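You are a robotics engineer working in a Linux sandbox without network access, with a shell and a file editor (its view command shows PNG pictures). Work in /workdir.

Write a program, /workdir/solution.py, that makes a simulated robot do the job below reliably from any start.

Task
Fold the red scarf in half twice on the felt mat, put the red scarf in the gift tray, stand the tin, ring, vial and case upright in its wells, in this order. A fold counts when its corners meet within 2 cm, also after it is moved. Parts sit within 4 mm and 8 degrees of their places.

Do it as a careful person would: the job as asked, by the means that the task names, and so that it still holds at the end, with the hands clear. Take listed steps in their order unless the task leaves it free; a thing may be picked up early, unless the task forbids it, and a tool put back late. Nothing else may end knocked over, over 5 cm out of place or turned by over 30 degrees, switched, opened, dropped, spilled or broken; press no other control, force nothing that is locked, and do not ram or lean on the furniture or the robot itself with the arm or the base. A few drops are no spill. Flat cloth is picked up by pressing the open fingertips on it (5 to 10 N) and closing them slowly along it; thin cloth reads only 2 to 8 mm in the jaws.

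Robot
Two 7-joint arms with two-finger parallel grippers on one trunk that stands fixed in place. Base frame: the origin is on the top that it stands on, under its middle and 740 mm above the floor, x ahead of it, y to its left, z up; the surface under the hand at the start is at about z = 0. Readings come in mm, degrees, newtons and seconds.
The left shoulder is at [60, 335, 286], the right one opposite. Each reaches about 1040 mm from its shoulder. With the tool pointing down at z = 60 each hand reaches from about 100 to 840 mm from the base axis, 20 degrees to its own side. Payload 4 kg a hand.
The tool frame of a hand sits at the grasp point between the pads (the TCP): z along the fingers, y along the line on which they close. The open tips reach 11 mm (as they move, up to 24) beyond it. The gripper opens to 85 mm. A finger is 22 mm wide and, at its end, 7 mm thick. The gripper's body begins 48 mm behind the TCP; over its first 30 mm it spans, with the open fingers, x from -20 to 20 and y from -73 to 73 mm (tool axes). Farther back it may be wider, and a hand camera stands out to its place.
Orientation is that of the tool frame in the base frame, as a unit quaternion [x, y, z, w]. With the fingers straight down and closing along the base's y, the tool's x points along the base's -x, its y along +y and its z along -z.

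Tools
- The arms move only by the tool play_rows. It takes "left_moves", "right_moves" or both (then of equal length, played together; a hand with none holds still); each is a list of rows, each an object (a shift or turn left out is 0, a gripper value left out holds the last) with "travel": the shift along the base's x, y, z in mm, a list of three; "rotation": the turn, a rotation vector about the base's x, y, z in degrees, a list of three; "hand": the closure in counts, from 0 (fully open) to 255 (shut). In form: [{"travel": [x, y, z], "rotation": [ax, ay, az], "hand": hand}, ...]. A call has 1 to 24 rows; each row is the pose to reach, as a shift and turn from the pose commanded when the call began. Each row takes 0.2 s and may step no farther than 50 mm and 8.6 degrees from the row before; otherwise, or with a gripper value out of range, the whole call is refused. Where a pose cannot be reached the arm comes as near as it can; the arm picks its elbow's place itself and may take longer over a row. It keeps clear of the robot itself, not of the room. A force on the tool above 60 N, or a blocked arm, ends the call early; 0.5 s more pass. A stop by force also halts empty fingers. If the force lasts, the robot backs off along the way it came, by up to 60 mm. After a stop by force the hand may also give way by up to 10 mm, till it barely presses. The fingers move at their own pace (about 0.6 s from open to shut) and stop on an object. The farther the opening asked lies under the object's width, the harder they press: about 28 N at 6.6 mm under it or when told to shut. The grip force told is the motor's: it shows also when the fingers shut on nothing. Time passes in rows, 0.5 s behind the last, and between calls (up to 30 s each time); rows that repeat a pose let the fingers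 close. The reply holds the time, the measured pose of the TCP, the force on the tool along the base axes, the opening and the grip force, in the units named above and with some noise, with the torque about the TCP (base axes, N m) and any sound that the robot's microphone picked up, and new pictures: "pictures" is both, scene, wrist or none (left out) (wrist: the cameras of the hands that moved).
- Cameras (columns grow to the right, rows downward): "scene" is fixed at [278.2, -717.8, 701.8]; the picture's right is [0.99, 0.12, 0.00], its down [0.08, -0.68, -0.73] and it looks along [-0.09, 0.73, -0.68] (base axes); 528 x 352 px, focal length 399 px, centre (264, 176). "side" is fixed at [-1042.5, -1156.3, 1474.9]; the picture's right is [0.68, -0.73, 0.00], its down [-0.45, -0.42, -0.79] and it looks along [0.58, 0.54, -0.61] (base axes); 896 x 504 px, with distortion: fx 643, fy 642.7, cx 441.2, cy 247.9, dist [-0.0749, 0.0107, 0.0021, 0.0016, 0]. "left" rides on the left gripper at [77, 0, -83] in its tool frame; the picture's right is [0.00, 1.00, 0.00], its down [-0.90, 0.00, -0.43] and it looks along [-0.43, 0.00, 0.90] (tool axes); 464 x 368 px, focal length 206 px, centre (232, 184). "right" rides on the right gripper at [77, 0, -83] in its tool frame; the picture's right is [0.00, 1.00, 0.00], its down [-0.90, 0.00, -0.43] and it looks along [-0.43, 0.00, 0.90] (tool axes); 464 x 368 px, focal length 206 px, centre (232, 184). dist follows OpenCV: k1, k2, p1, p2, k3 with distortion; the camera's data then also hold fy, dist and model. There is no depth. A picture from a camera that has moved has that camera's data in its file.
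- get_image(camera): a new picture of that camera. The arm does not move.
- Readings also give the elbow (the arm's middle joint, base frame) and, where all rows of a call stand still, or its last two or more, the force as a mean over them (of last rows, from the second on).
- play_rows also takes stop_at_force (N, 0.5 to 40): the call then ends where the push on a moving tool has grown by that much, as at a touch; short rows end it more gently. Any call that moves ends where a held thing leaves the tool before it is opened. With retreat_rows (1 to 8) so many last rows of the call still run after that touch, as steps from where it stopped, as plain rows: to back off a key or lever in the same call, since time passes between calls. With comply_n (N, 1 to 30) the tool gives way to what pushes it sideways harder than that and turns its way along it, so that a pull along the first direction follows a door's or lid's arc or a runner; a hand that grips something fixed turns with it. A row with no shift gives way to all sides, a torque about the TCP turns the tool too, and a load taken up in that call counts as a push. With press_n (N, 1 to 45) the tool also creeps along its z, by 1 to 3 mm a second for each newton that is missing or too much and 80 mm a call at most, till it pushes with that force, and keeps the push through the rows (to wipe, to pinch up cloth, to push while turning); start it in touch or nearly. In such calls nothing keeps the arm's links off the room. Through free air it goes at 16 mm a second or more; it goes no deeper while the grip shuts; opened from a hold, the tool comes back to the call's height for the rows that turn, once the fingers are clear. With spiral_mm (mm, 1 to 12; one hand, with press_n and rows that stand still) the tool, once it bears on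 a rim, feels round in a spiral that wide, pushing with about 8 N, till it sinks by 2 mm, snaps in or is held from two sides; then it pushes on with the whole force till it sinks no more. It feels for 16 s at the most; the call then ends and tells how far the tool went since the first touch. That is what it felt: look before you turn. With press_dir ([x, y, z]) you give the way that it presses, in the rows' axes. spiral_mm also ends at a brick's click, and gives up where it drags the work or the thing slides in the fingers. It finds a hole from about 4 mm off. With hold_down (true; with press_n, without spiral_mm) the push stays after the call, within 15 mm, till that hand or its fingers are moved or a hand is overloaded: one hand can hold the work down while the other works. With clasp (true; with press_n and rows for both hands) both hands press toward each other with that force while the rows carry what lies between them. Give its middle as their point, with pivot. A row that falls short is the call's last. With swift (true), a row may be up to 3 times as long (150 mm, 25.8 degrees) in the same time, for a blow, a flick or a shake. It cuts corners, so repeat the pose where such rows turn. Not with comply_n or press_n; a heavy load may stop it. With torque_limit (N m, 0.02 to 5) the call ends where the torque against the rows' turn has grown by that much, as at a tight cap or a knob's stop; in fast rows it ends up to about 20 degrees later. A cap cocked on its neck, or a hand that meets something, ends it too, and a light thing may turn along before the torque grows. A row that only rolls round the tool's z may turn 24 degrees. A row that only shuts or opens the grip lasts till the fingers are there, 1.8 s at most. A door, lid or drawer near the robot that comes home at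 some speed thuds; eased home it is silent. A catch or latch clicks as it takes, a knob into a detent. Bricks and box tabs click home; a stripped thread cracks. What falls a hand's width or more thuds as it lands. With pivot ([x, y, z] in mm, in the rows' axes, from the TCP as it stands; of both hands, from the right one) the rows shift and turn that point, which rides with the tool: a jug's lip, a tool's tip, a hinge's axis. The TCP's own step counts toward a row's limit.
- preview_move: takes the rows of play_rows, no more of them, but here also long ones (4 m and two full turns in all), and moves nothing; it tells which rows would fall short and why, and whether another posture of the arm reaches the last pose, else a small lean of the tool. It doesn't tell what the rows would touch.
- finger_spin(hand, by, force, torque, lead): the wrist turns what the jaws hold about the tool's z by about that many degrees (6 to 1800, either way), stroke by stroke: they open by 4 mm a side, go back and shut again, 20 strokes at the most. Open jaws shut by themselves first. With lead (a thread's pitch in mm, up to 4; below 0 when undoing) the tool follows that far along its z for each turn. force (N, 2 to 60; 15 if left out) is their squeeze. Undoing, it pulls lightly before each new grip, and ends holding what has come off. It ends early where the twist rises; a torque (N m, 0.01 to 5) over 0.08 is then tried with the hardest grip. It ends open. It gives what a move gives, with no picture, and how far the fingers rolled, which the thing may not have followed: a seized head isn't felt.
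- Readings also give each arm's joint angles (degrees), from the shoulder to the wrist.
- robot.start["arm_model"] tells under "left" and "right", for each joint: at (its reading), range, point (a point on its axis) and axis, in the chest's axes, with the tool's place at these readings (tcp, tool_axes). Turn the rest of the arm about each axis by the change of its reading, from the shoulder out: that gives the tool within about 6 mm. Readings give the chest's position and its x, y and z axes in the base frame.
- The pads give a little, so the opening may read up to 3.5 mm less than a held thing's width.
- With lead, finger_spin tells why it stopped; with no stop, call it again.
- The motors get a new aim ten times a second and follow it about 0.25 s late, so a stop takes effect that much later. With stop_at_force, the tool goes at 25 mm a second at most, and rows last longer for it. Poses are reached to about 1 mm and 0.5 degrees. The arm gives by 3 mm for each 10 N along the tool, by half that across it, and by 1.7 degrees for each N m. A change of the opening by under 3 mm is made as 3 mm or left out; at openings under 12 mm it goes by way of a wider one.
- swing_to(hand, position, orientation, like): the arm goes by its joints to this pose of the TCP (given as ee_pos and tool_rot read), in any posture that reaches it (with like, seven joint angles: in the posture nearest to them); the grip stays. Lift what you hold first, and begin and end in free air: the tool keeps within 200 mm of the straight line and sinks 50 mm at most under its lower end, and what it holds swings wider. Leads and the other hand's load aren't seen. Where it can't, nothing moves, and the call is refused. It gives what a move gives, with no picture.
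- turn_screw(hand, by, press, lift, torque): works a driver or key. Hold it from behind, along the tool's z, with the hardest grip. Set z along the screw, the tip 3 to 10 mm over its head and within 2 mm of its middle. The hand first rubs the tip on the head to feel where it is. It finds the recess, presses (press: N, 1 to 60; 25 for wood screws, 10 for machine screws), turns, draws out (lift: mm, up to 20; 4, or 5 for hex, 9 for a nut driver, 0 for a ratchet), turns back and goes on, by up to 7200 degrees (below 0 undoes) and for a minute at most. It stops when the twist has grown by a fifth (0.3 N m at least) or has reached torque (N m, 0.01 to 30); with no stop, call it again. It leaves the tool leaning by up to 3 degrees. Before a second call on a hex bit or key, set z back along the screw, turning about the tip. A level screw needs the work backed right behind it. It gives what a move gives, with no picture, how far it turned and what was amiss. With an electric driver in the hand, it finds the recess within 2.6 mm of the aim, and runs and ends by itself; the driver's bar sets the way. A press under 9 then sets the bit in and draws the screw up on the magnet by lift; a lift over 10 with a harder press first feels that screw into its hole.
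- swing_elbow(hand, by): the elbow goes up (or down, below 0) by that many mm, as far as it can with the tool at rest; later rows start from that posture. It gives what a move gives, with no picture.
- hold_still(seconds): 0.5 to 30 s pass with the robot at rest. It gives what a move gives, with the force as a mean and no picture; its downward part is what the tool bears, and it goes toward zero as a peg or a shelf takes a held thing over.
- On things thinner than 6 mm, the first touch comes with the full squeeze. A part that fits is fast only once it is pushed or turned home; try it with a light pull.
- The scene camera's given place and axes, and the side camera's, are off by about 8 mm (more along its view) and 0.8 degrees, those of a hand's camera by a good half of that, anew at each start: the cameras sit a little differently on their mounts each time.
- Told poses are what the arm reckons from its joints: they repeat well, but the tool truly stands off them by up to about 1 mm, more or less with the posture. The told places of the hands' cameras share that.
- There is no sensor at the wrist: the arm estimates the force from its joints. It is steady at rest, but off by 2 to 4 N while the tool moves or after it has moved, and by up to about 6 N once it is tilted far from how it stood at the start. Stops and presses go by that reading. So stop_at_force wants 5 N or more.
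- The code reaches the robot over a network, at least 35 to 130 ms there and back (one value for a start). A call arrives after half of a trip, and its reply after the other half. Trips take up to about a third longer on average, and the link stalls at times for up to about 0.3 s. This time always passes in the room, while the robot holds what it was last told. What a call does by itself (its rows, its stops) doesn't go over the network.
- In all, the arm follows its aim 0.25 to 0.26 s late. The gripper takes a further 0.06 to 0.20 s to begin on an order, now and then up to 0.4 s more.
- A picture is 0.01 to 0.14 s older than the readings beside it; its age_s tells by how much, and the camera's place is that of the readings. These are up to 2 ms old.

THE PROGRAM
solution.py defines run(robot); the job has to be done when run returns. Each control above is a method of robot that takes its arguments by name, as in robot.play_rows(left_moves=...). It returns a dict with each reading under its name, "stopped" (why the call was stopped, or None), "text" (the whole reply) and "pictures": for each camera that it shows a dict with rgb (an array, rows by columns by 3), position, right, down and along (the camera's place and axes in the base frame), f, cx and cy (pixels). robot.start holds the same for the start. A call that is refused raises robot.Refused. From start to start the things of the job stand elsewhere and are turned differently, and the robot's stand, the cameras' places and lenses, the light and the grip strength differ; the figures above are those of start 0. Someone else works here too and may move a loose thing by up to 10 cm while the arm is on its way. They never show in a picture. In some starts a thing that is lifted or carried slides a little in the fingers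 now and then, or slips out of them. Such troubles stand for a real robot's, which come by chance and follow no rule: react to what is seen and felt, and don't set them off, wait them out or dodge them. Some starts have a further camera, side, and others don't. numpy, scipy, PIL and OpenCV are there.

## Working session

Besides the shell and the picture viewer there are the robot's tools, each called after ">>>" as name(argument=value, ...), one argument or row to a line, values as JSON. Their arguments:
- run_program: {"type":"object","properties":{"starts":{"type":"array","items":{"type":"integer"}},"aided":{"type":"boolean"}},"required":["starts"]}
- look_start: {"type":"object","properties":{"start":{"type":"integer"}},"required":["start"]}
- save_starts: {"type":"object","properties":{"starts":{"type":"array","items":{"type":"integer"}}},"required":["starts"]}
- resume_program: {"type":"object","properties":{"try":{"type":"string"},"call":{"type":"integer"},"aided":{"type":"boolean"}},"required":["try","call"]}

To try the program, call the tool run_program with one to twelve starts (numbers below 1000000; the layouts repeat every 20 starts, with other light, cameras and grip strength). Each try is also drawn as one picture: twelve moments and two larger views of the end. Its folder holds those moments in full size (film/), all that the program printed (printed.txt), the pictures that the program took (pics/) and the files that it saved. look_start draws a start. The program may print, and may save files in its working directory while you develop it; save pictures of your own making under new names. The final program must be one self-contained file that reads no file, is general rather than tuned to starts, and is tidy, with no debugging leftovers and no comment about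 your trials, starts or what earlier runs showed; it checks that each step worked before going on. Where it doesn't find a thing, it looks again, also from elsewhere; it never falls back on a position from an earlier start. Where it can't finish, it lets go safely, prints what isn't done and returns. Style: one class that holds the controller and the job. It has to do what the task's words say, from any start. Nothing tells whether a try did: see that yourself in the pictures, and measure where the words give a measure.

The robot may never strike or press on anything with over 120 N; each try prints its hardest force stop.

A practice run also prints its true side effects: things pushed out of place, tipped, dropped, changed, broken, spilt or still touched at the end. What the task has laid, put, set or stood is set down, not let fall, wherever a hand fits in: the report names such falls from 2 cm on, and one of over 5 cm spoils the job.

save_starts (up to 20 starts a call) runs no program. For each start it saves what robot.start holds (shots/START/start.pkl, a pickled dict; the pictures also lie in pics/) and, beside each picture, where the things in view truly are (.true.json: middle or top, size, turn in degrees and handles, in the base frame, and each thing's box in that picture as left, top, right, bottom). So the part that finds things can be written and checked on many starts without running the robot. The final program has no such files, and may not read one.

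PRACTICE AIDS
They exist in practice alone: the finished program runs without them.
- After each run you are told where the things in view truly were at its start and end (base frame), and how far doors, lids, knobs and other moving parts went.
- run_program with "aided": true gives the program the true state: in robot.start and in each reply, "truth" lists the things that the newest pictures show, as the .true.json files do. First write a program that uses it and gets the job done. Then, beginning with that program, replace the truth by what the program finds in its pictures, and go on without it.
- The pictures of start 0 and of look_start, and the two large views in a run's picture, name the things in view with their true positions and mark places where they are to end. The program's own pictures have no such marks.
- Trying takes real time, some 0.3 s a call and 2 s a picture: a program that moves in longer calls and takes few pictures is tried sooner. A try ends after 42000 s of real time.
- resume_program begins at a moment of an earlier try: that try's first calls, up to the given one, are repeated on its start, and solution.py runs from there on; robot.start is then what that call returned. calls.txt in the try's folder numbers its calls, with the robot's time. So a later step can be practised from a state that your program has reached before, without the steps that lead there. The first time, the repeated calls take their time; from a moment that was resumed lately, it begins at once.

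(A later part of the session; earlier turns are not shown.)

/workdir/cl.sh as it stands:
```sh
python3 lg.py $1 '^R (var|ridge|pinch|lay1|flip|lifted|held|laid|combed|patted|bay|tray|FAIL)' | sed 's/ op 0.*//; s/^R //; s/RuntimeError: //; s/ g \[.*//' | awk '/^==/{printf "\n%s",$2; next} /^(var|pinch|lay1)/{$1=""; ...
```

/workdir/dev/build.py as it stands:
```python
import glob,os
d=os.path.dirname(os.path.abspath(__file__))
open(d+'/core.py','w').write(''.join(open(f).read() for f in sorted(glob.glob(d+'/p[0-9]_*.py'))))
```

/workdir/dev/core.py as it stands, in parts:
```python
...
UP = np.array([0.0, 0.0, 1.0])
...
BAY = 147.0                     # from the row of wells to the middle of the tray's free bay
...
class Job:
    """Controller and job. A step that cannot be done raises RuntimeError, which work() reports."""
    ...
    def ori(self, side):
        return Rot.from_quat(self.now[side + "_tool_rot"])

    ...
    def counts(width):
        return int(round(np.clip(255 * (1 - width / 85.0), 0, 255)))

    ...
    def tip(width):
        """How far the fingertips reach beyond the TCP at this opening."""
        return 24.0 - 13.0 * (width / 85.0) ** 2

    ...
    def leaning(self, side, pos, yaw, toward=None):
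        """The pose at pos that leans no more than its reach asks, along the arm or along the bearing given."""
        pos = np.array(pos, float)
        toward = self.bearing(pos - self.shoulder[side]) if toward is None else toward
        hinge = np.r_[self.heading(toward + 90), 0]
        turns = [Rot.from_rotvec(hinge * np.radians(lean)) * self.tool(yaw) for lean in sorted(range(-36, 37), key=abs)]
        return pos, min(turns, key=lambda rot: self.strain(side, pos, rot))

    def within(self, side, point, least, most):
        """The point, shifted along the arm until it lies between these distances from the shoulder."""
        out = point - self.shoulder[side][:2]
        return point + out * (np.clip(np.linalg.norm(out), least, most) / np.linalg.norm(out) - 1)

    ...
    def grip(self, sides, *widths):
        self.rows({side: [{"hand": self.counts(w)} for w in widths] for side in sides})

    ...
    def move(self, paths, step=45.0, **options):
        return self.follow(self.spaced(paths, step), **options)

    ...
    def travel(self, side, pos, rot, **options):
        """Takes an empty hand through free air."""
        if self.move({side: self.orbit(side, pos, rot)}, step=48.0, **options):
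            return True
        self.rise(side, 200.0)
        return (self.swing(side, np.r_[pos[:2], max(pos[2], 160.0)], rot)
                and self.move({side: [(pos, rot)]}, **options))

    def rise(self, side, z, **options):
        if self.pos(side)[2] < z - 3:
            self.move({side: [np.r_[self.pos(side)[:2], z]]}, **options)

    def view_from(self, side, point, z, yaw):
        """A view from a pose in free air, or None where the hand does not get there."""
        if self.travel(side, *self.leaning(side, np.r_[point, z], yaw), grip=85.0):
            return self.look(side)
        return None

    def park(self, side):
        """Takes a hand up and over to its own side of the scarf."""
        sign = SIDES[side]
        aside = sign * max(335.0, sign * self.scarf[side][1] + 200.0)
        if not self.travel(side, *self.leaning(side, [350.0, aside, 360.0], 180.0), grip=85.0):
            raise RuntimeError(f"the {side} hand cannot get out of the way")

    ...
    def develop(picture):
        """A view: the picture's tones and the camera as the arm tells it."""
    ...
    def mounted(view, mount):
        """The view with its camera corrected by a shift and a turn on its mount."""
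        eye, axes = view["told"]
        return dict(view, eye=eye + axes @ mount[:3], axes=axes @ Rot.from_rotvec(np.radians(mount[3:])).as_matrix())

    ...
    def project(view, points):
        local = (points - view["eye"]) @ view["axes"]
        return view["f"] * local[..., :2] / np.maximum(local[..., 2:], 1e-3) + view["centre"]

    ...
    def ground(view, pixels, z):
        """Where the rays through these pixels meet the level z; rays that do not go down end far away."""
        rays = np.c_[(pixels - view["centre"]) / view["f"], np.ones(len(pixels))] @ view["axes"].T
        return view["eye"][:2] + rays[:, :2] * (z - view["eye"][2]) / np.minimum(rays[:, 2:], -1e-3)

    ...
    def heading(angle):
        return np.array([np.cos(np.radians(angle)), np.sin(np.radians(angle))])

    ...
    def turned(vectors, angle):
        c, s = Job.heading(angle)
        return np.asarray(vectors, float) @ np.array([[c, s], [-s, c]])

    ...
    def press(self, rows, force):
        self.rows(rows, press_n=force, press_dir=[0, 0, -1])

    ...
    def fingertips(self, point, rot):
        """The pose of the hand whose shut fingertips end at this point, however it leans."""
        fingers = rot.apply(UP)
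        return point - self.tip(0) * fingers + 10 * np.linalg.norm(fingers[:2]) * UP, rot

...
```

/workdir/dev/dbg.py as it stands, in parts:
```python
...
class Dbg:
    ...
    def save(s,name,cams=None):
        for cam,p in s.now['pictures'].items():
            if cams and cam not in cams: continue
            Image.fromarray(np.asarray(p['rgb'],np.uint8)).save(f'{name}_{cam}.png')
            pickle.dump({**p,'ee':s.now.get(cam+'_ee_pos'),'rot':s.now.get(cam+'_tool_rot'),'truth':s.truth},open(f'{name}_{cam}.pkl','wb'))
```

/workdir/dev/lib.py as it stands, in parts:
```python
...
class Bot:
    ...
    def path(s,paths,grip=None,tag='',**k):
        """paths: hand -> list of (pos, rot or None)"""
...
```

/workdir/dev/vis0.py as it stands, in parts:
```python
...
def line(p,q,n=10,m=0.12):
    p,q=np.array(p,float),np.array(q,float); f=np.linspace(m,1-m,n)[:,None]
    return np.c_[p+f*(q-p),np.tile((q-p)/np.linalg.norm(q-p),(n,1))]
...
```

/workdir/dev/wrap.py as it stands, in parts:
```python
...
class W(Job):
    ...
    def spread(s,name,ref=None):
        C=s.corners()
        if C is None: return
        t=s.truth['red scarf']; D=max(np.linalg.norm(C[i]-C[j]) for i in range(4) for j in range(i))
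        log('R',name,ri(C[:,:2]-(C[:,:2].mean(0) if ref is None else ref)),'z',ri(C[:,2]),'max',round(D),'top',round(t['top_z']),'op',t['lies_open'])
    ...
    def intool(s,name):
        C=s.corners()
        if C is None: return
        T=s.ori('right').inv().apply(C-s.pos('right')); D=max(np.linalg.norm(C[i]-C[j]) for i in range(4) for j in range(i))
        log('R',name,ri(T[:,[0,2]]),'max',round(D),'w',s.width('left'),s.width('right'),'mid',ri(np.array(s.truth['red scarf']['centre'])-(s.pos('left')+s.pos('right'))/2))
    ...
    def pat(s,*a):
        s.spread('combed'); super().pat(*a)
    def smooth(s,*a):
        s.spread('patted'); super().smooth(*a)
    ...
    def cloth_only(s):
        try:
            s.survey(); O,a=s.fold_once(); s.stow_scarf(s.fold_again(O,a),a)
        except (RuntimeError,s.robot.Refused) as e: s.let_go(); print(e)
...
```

```bash
cd /workdir; ls runs/206_start162 | head -60 | tr '\n' ' '; cat sheet.py; cat lg.py; ls *.py
```

```text
calls.txt film film.png log.txt pics printed.txt solution.py v006_survey_left.pkl v006_survey_left.png v007_survey_right.pkl v007_survey_right.png v010_study_scarf_left.pkl v010_study_scarf_left.png v012_study_scarf_left.pkl v012_study_scarf_left.png v014_study_scarf_left.pkl v014_study_scarf_left.png v016_study_scarf_left.pkl v016_study_scarf_left.png v019_study_scarf_right.pkl v019_study_scarf_right.png v021_study_scarf_right.pkl v021_study_scarf_right.png v023_study_scarf_right.pkl v023_study_scarf_right.png v025_study_scarf_right.pkl v025_study_scarf_right.png v033_ridge_left.pkl v033_ridge_left.png v034_ridge_right.pkl v034_ridge_right.png v043_outline_from_right.pkl v043_outline_from_right.png v055_outline_from_right.pkl v055_outline_from_right.png v064_raise_edge_right.pkl v064_raise_edge_right.png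 v086_stow_scarf_right.pkl v086_stow_scarf_right.png v088_study_wells_right.pkl v088_study_wells_right.png v090_study_wells_right.pkl v090_study_wells_right.png v093_search_right.pkl v093_search_right.png v095_approach_right.pkl v095_approach_right.png v097_approach_right.pkl v097_approach_right.png v102_in_hand_right.pkl v102_in_hand_right.png v106_in_hand_right.pkl v106_in_hand_right.png v113_study_wells_right.pkl v113_study_wells_right.png v115_study_wells_right.pkl v115_study_wells_right.png v118_approach_right.pkl v118_approach_right.png v120_approach_right.pkl import sys
from PIL import Image, ImageDraw
# usage: sheet.py out cols scale files...
import os
out,cols,sc=sys.argv[1],int(sys.argv[2]),float(sys.argv[3]); fs=[f for f in sys.argv[4:] if os.path.exists(f)]
ims=[Image.open(f).convert('RGB') for f in fs]
ims=[i.resize((int(i.width*sc),int(i.height*sc)),Image.LANCZOS) for i in ims]
w=max(i.width for i in ims);h=max(i.height for i in ims)
W=Image.new('RGB',(w*cols,h*((len(ims)+cols-1)//cols)))
for k,(i,f) in enumerate(zip(ims,fs)):
    ImageDraw.Draw(i).text((3,3),f[5:],fill=(255,255,0))
    W.paste(i,(w*(k%cols),h*(k//cols)))
W.save(out)
import sys,re,glob
run=sys.argv[1]; pat=sys.argv[2] if len(sys.argv)>2 else '.'; only=sys.argv[3:] 
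for f in sorted(glob.glob(f'runs/{run}_start*/log.txt'),key=lambda f:int(f.split('start')[1].split('/')[0])):
    st=f.split('start')[1].split('/')[0]
    if only and st not in only: continue
    print('==',st)
    for l in open(f):
        if re.search(pat,l): print(re.sub(r' r\d+ t=[\d.]+','',re.sub(r' q\[[^\]]*\]','',l.rstrip()))[:330])
an.py
ed.py
lab.py
lg.py
pred.py
reg.py
sheet.py
solution.py
sp.py
tbl.py
```

```bash
cd /workdir; cat > dev/endcrop.py <<'E'
import sys,glob,pickle,numpy as np,cv2
sys.path.insert(0,'/workdir/dev')
from core import *
from PIL import Image,ImageDraw
def load(f):
    p=pickle.load(open(f,'rb')); p['rgb']=np.asarray(Image.open(f[:-4]+'.png').convert('RGB'))
    v=Job.develop(p); v['tones']-=p['cast'] if p['cast'] is not None else 0
    return p,Job.mounted(v,p['mount'])
def rect(f,z=8,half=50,px=3,mark=True):
    p,v=load(f); C=np.array(p['truth']['red scarf']['own_corners']); m=C[:,:2].mean(0)+[20,20]
    g=np.arange(-half,half,1/px); X,Y=np.meshgrid(-g,-g,indexing='ij')
    P=Job.project(v,np.dstack([X+m[0],Y+m[1],np.full(X.shape,z)])).astype(np.float32)
    im=Image.fromarray(cv2.remap(p['rgb'],P[...,0],P[...,1],cv2.INTER_CUBIC)); d=ImageDraw.Draw(im)
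    if mark:
      for k,c in enumerate(C):
        q=Job.ground(v,Job.project(v,c[None]),z)[0]-m; u,w=(half-q[1])*px,(half-q[0])*px
        d.ellipse([u-2,w-2,u+2,w+2],fill=['cyan','lime','yellow','blue'][k])
    d.text((2,2),f.split('/')[1][:3]+'_'+f.split('start')[1][:3]+' z'+str(np.round(C[:,2]).astype(int).tolist())+' %d'%max(np.linalg.norm(a-b) for a in C for b in C),fill='black')
    return im
if __name__=='__main__':
    fs=[sorted(glob.glob(d+'/v*'+sys.argv[2]+'_right.pkl'))[int(sys.argv[3])] for r in sys.argv[1].split(',') for d in sorted(glob.glob(f'runs/{r}_start*')) if glob.glob(d+'/v*'+sys.argv[2]+'_right.pkl')]
    ims=[rect(f) for f in fs]; W=Image.new('RGB',(300*4,300*((len(ims)+3)//4)))
    for k,i in enumerate(ims): W.paste(i,(300*(k%4),300*(k//4)))
    W.save('t1.png')
E
python3 dev/endcrop.py 206 study_wells 0
```

```text
(no output)
```

View /workdir/t1.png

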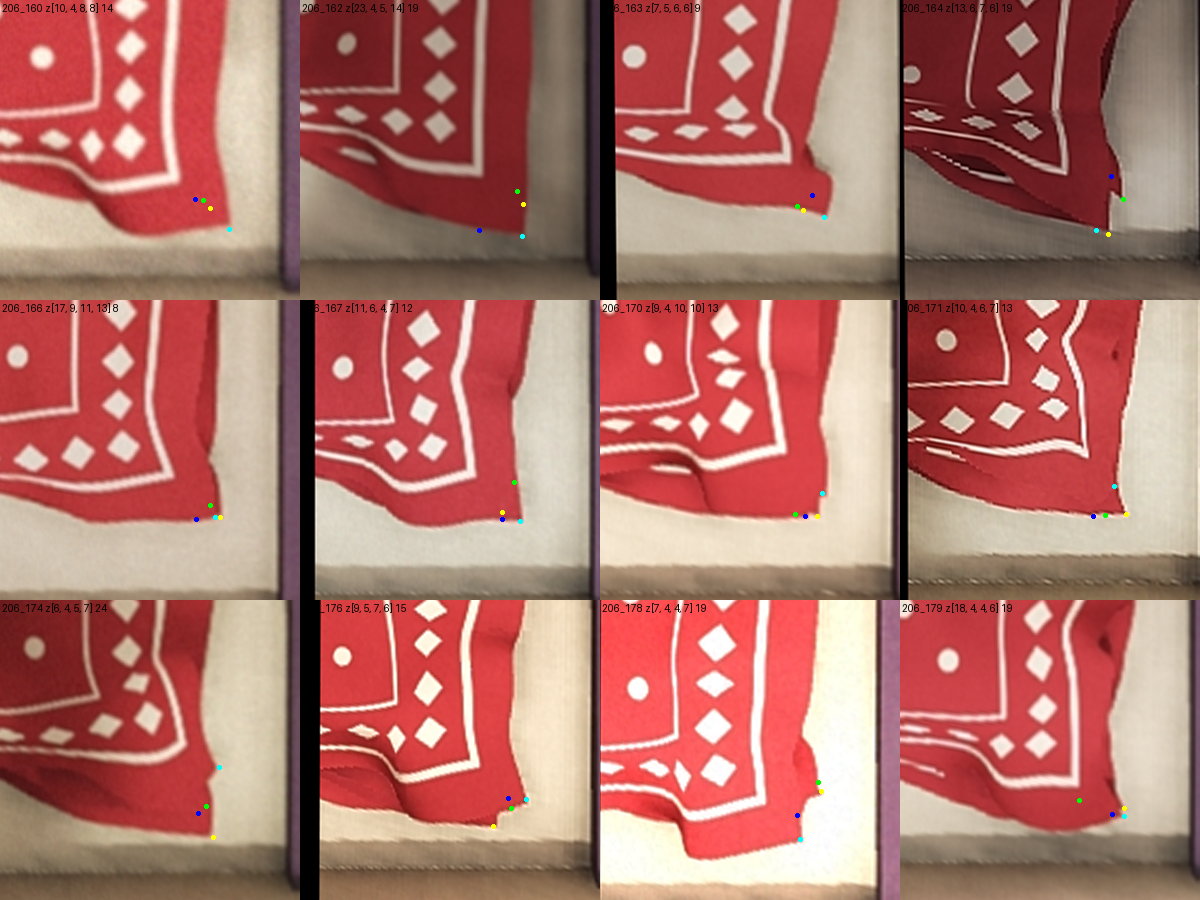

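```bash
cd /workdir; cat > dev/baycrop.py <<'E'
import sys; sys.path.insert(0,'/workdir/dev')
from endcrop import *
def bay(f,z=8,half=115,px=1.45):
    p,v=load(f); C=np.array(p['truth']['red scarf']['own_corners']); I=p['insert']; m=I[:2]+Job.turned([0,BAY],I[5])
    g=np.arange(-half,half,1/px); X,Y=np.meshgrid(-g,-g,indexing='ij')
    P=Job.project(v,np.dstack([X+m[0],Y+m[1],np.full(X.shape,z)])).astype(np.float32)
    im=Image.fromarray(cv2.remap(p['rgb'],P[...,0],P[...,1],cv2.INTER_CUBIC)); d=ImageDraw.Draw(im)
    for k,c in enumerate(C):
        q=Job.ground(v,Job.project(v,c[None]),z)[0]-m; u,w=(half-q[1])*px,(half-q[0])*px
        d.ellipse([u-2,w-2,u+2,w+2],fill=['cyan','lime','yellow','blue'][k])
    for x,y in ((-40,-62),(-40,66)):
        u,w=(half-y)*px,(half-x)*px; d.line([u-4,w,u+4,w],fill='black'); d.line([u,w-4,u,w+4],fill='black')
    d.text((2,2),f.split('/')[1][:3]+'_'+f.split('start')[1][:3]+' z'+str(np.round(C[:,2]).astype(int).tolist())+' %d'%max(np.linalg.norm(a-b) for a in C for b in C),fill='black')
    return im
if __name__=='__main__':
    fs=[sorted(glob.glob(d+'/v*'+sys.argv[2]+'_right.pkl'))[int(sys.argv[3])] for r in sys.argv[1].split(',') for d in sorted(glob.glob(f'runs/{r}_start*')) if glob.glob(d+'/v*'+sys.argv[2]+'_right.pkl')]
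    ims=[bay(f) for f in fs]; W=Image.new('RGB',(334*4,334*((len(ims)+3)//4)))
    for k,i in enumerate(ims): W.paste(i,(334*(k%4),334*(k//4)))
    W.save('t1.png')
E
python3 dev/baycrop.py 206 stow_scarf 0; python3 lg.py 206 'stow_scarf|release|pat|smooth|wells ' 163 | head -24 | cut -c1-260
```

```text
== 163
[66 stow_scarf ] l[346.6,213.6,222.7] F[1,1,-1] w2.5 g17 r[463.6,203.1,223.1] F[0,1,1] w2.5 g17 S[[491,203,220],[482,202,216],[483,202,221],[485,202,216]] top227 op0.1
[67 stow_scarf ] l[375.9,27.0,222.4] F[-1,0,0] w2.5 g17 r[375.8,-90.4,223.9] F[0,4,0] w2.2 g18 S[[378,-117,221],[375,-108,217],[375,-109,222],[376,-112,217]] top227 op0.09
[68 stow_scarf ] l[375.8,26.8,222.3] F[-1,0,1] w2.5 g17 r[375.9,-90.3,223.7] F[1,3,0] w2.2 g17 S[[378,-117,221],[375,-108,217],[376,-109,221],[376,-111,216]] top227 op0.09
[69 stow_scarf ] l[251.7,27.2,36.9] F[0,-1,1] w2.5 g17 r[248.4,-90.9,38.3] F[1,1,2] w2.2 g18 S[[250,-118,36],[249,-108,31],[249,-109,36],[250,-112,31]] top44 op0.19
[70 release ] l[251.3,27.7,36.5] F[-1,0,1] w22.3 g0 S[[250,-118,36],[250,-108,32],[249,-109,36],[250,-112,32]] top44 op0.19
[71 release ] l[272.1,26.8,147.8] F[-1,-1,0] w22.3 g0
[72 release ] r[243.9,-100.5,38.9] F[2,0,2] w2.2 g17 S[[245,-127,36],[245,-118,32],[244,-119,36],[245,-122,31]] top44 op0.19
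[73 release ] r[243.8,-100.3,38.9] F[2,0,2] w22.0 g0 S[[247,-125,39],[238,-114,34],[240,-115,40],[243,-119,34]] top44 op0.2
[74 release ] r[263.6,-101.0,149.4] F[0,0,1] w22.0 g0 S[[219,-121,24],[215,-111,9],[218,-115,22],[223,-118,20]] top43 op0.2
[76 pat ] r[260.2,-98.7,78.3] F[1,2,1] w0.0 g15
[77 pat ] r[224.1,-113.0,83.9] F[1,1,2] w0.0 g16 S[[216,-122,16],[215,-112,4],[215,-114,5],[220,-117,6]] top43 op0.21
R patted [[0,-6],[-2,4],[-2,2],[4,-1]] z [16,4,5,6] max 16 top 43 op 0.21
[78 smooth ] r[268.3,-100.5,78.7] F[1,0,0] w0.0 g16
[79 smooth ] r[255.5,-102.1,34.3] F[-1,1,1] w0.0 g16 S[[214,-120,12],[215,-112,5],[214,-114,5],[220,-117,6]] top43 op0.2
[80 smooth ] r[255.2,-101.8,31.7] F[-1,2,2] w0.0 g15 S[[214,-120,13],[215,-112,5],[214,-114,5],[220,-117,6]] top43 op0.21
[81 smooth ] r[236.4,-102.2,29.0] F[2,2,3] w38.5 g0 S[[208,-120,5],[212,-111,4],[211,-113,5],[216,-116,5]] top43 op0.2
[82 smooth ] r[236.2,-102.0,79.1] F[0,1,0] w38.5 g0 S[[209,-120,7],[212,-111,5],[211,-113,6],[216,-116,6]] top43 op0.2
[83 smooth ] r[236.0,-102.4,130.6] F[1,1,2] w38.5 g0
[84 stow_scarf ] r[293.3,-34.9,219.1] F[0,2,2] w85.3 g0
[85 stow_scarf ] r[292.9,-34.9,219.1] F[0,2,2] w85.3 g0
[86 study_wells ] r[302.3,-184.4,130.3] F[1,1,3] w85.3 g0
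[87 study_wells ] r[302.4,-184.3,130.2] F[0,1,2] w85.3 g0
[88 study_wells ] r[302.6,-184.6,129.8] F[0,2,1] w85.3 g0
```

View /workdir/t1.png

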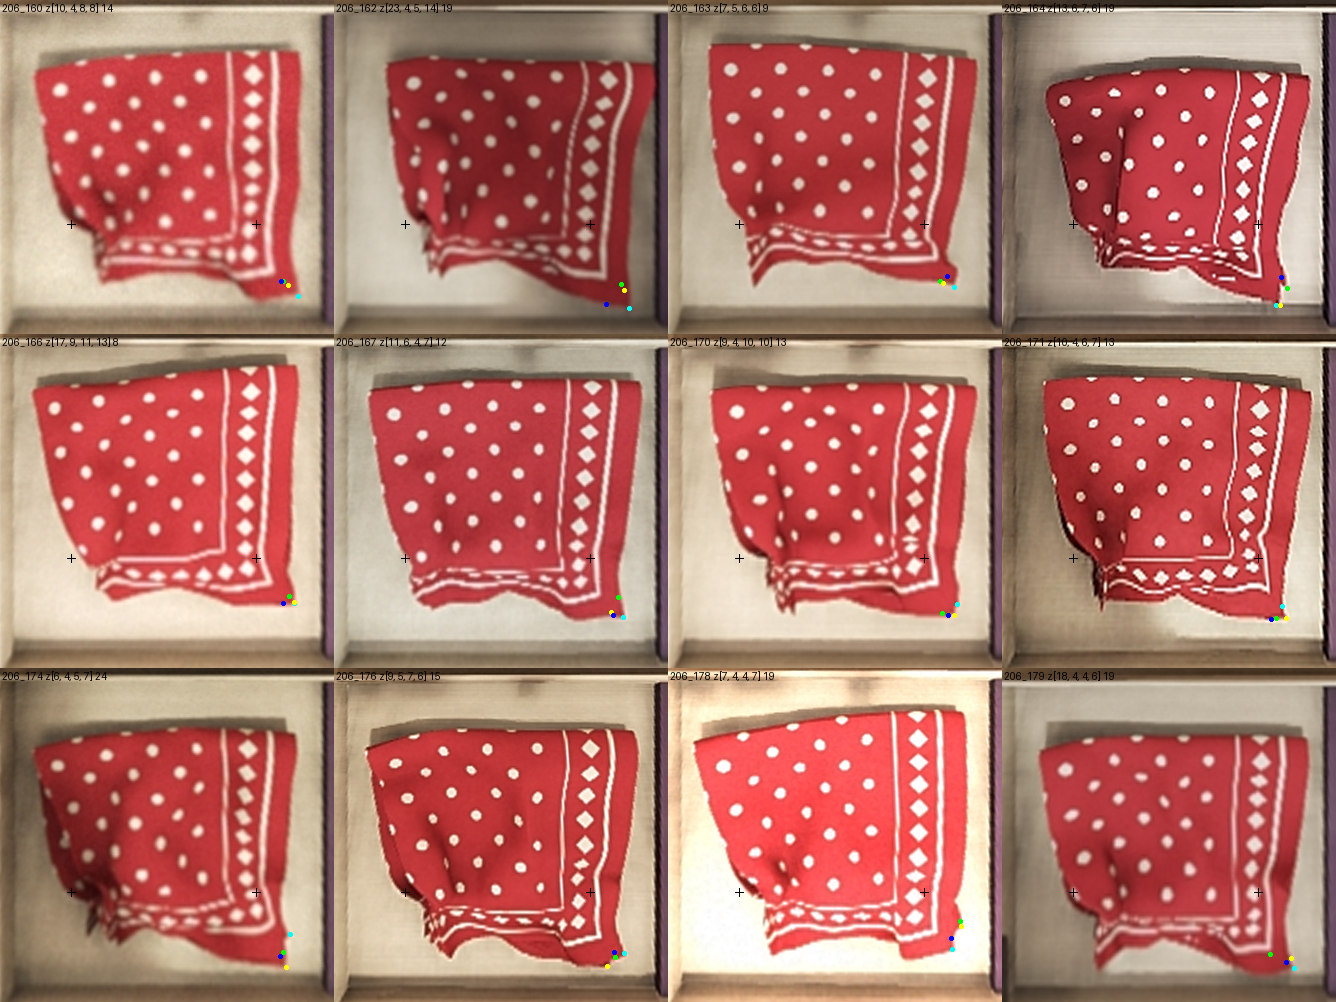

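```bash
cd /workdir
cat > dev/exp20.py <<'E'
from wrap import *
class X(W):
    def abreast(s,middle,z,bearing,half,roll):
        s.half=half; s.mid=middle
        return super().abreast(middle,z,bearing,half,roll)
    def shifted(s,point,x,y,z): return point+np.r_[s.turned([x,y],s.insert[5]),z]
    def tips(s,side): return s.pos(side)+s.tip(0)*s.ori(side).apply(UP)
    def spreadopen(s,way,width,force=4.0):
        rot=s.ori('right'); axis=rot.apply([0,1,0]); axis=axis*np.sign(axis[:2]@way)
        s.press({'right':[{}]*4},force)
        s.press({'right':[{'hand':s.counts(w),'travel':(rot.apply(UP)*(s.tip(0)-s.tip(w))+axis*w/2).tolist()} for w in np.linspace(0,width,int(width/7)+1)[1:]]},force)
    def release(s,square):
        s.intool('laid'); ahead=s.heading(square-90); along=s.heading(square)
        start=s.pos('left'); K=s.tips('left')*(1,1,0)
        s.grip(['left'],12,22)
        s.move({'left':[s.shifted(start,x,0,z) for x,z in ((-18,4),(-22,25),(-10,60),(20,110))]},step=12.)
        s.park('left')
        pos,rot=Job.abreast(s,s.mid-15*ahead-7*along,0,square,s.half,3)['right']
        held=(pos+s.tip(0)*rot.apply(UP))*(1,1,0)
        s.move({'right':[s.fingertips(held+9*UP,rot)]},step=6.)
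        s.intool('dragged')
        s.spreadopen(-ahead,32)
        s.move({'right':[s.pos('right')+50*UP]},step=12.)
        s.spread('opened'); s.rise('right',130.)
        bay=s.insert[:2]+s.turned([0,BAY],s.insert[5])
        s.view_from('right',s.within('right',bay,260,640),180.,180.)
        # flatten K
        point=s.shifted(K,-8,-48,12)
        _,rot=s.leaning('right',point+s.tip(0)*UP,square+90,toward=square-90)
        rot=Rot.from_rotvec(np.r_[ahead,0]*np.radians(4))*rot
        s.travel('right',*s.fingertips(point+60*UP,rot),grip=0.)
        s.move({'right':[s.fingertips(point+z*UP,rot) for z in (15,0)]},step=8.)
        s.spreadopen(along,72,5.0)
        s.move({'right':[s.pos('right')+50*UP]},step=12.)
        s.spread('Kflat'); s.rise('right',130.)
        s.view_from('right',s.within('right',bay,260,640),180.,180.)
        stroke=[s.shifted(held,*p) for p in ((14,-8,55),(10,-8,22),(0,-10,12),(-28,-14,9),(-28,-14,60))]
        _,rot=s.leaning('right',stroke[2]+s.tip(0)*UP,square)
        s.travel('right',*s.fingertips(stroke[0]+30*UP,rot),grip=0.)
        Job.pat(s,stroke,square); s.spread('patted')
        Job.smooth(s,s.shifted(held,8,-11,10),square)
E
cat > solution.py <<'E'
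import sys; sys.path.insert(0,'/workdir/dev')
from exp20 import *
def run(robot): X(robot).cloth_only()
E
python3 dev/build.py; python3 -c "import solution"; sed -i 's/|laid|/|laid|dragged|opened|Kflat|/' cl.sh
```

```text
(no output)
```

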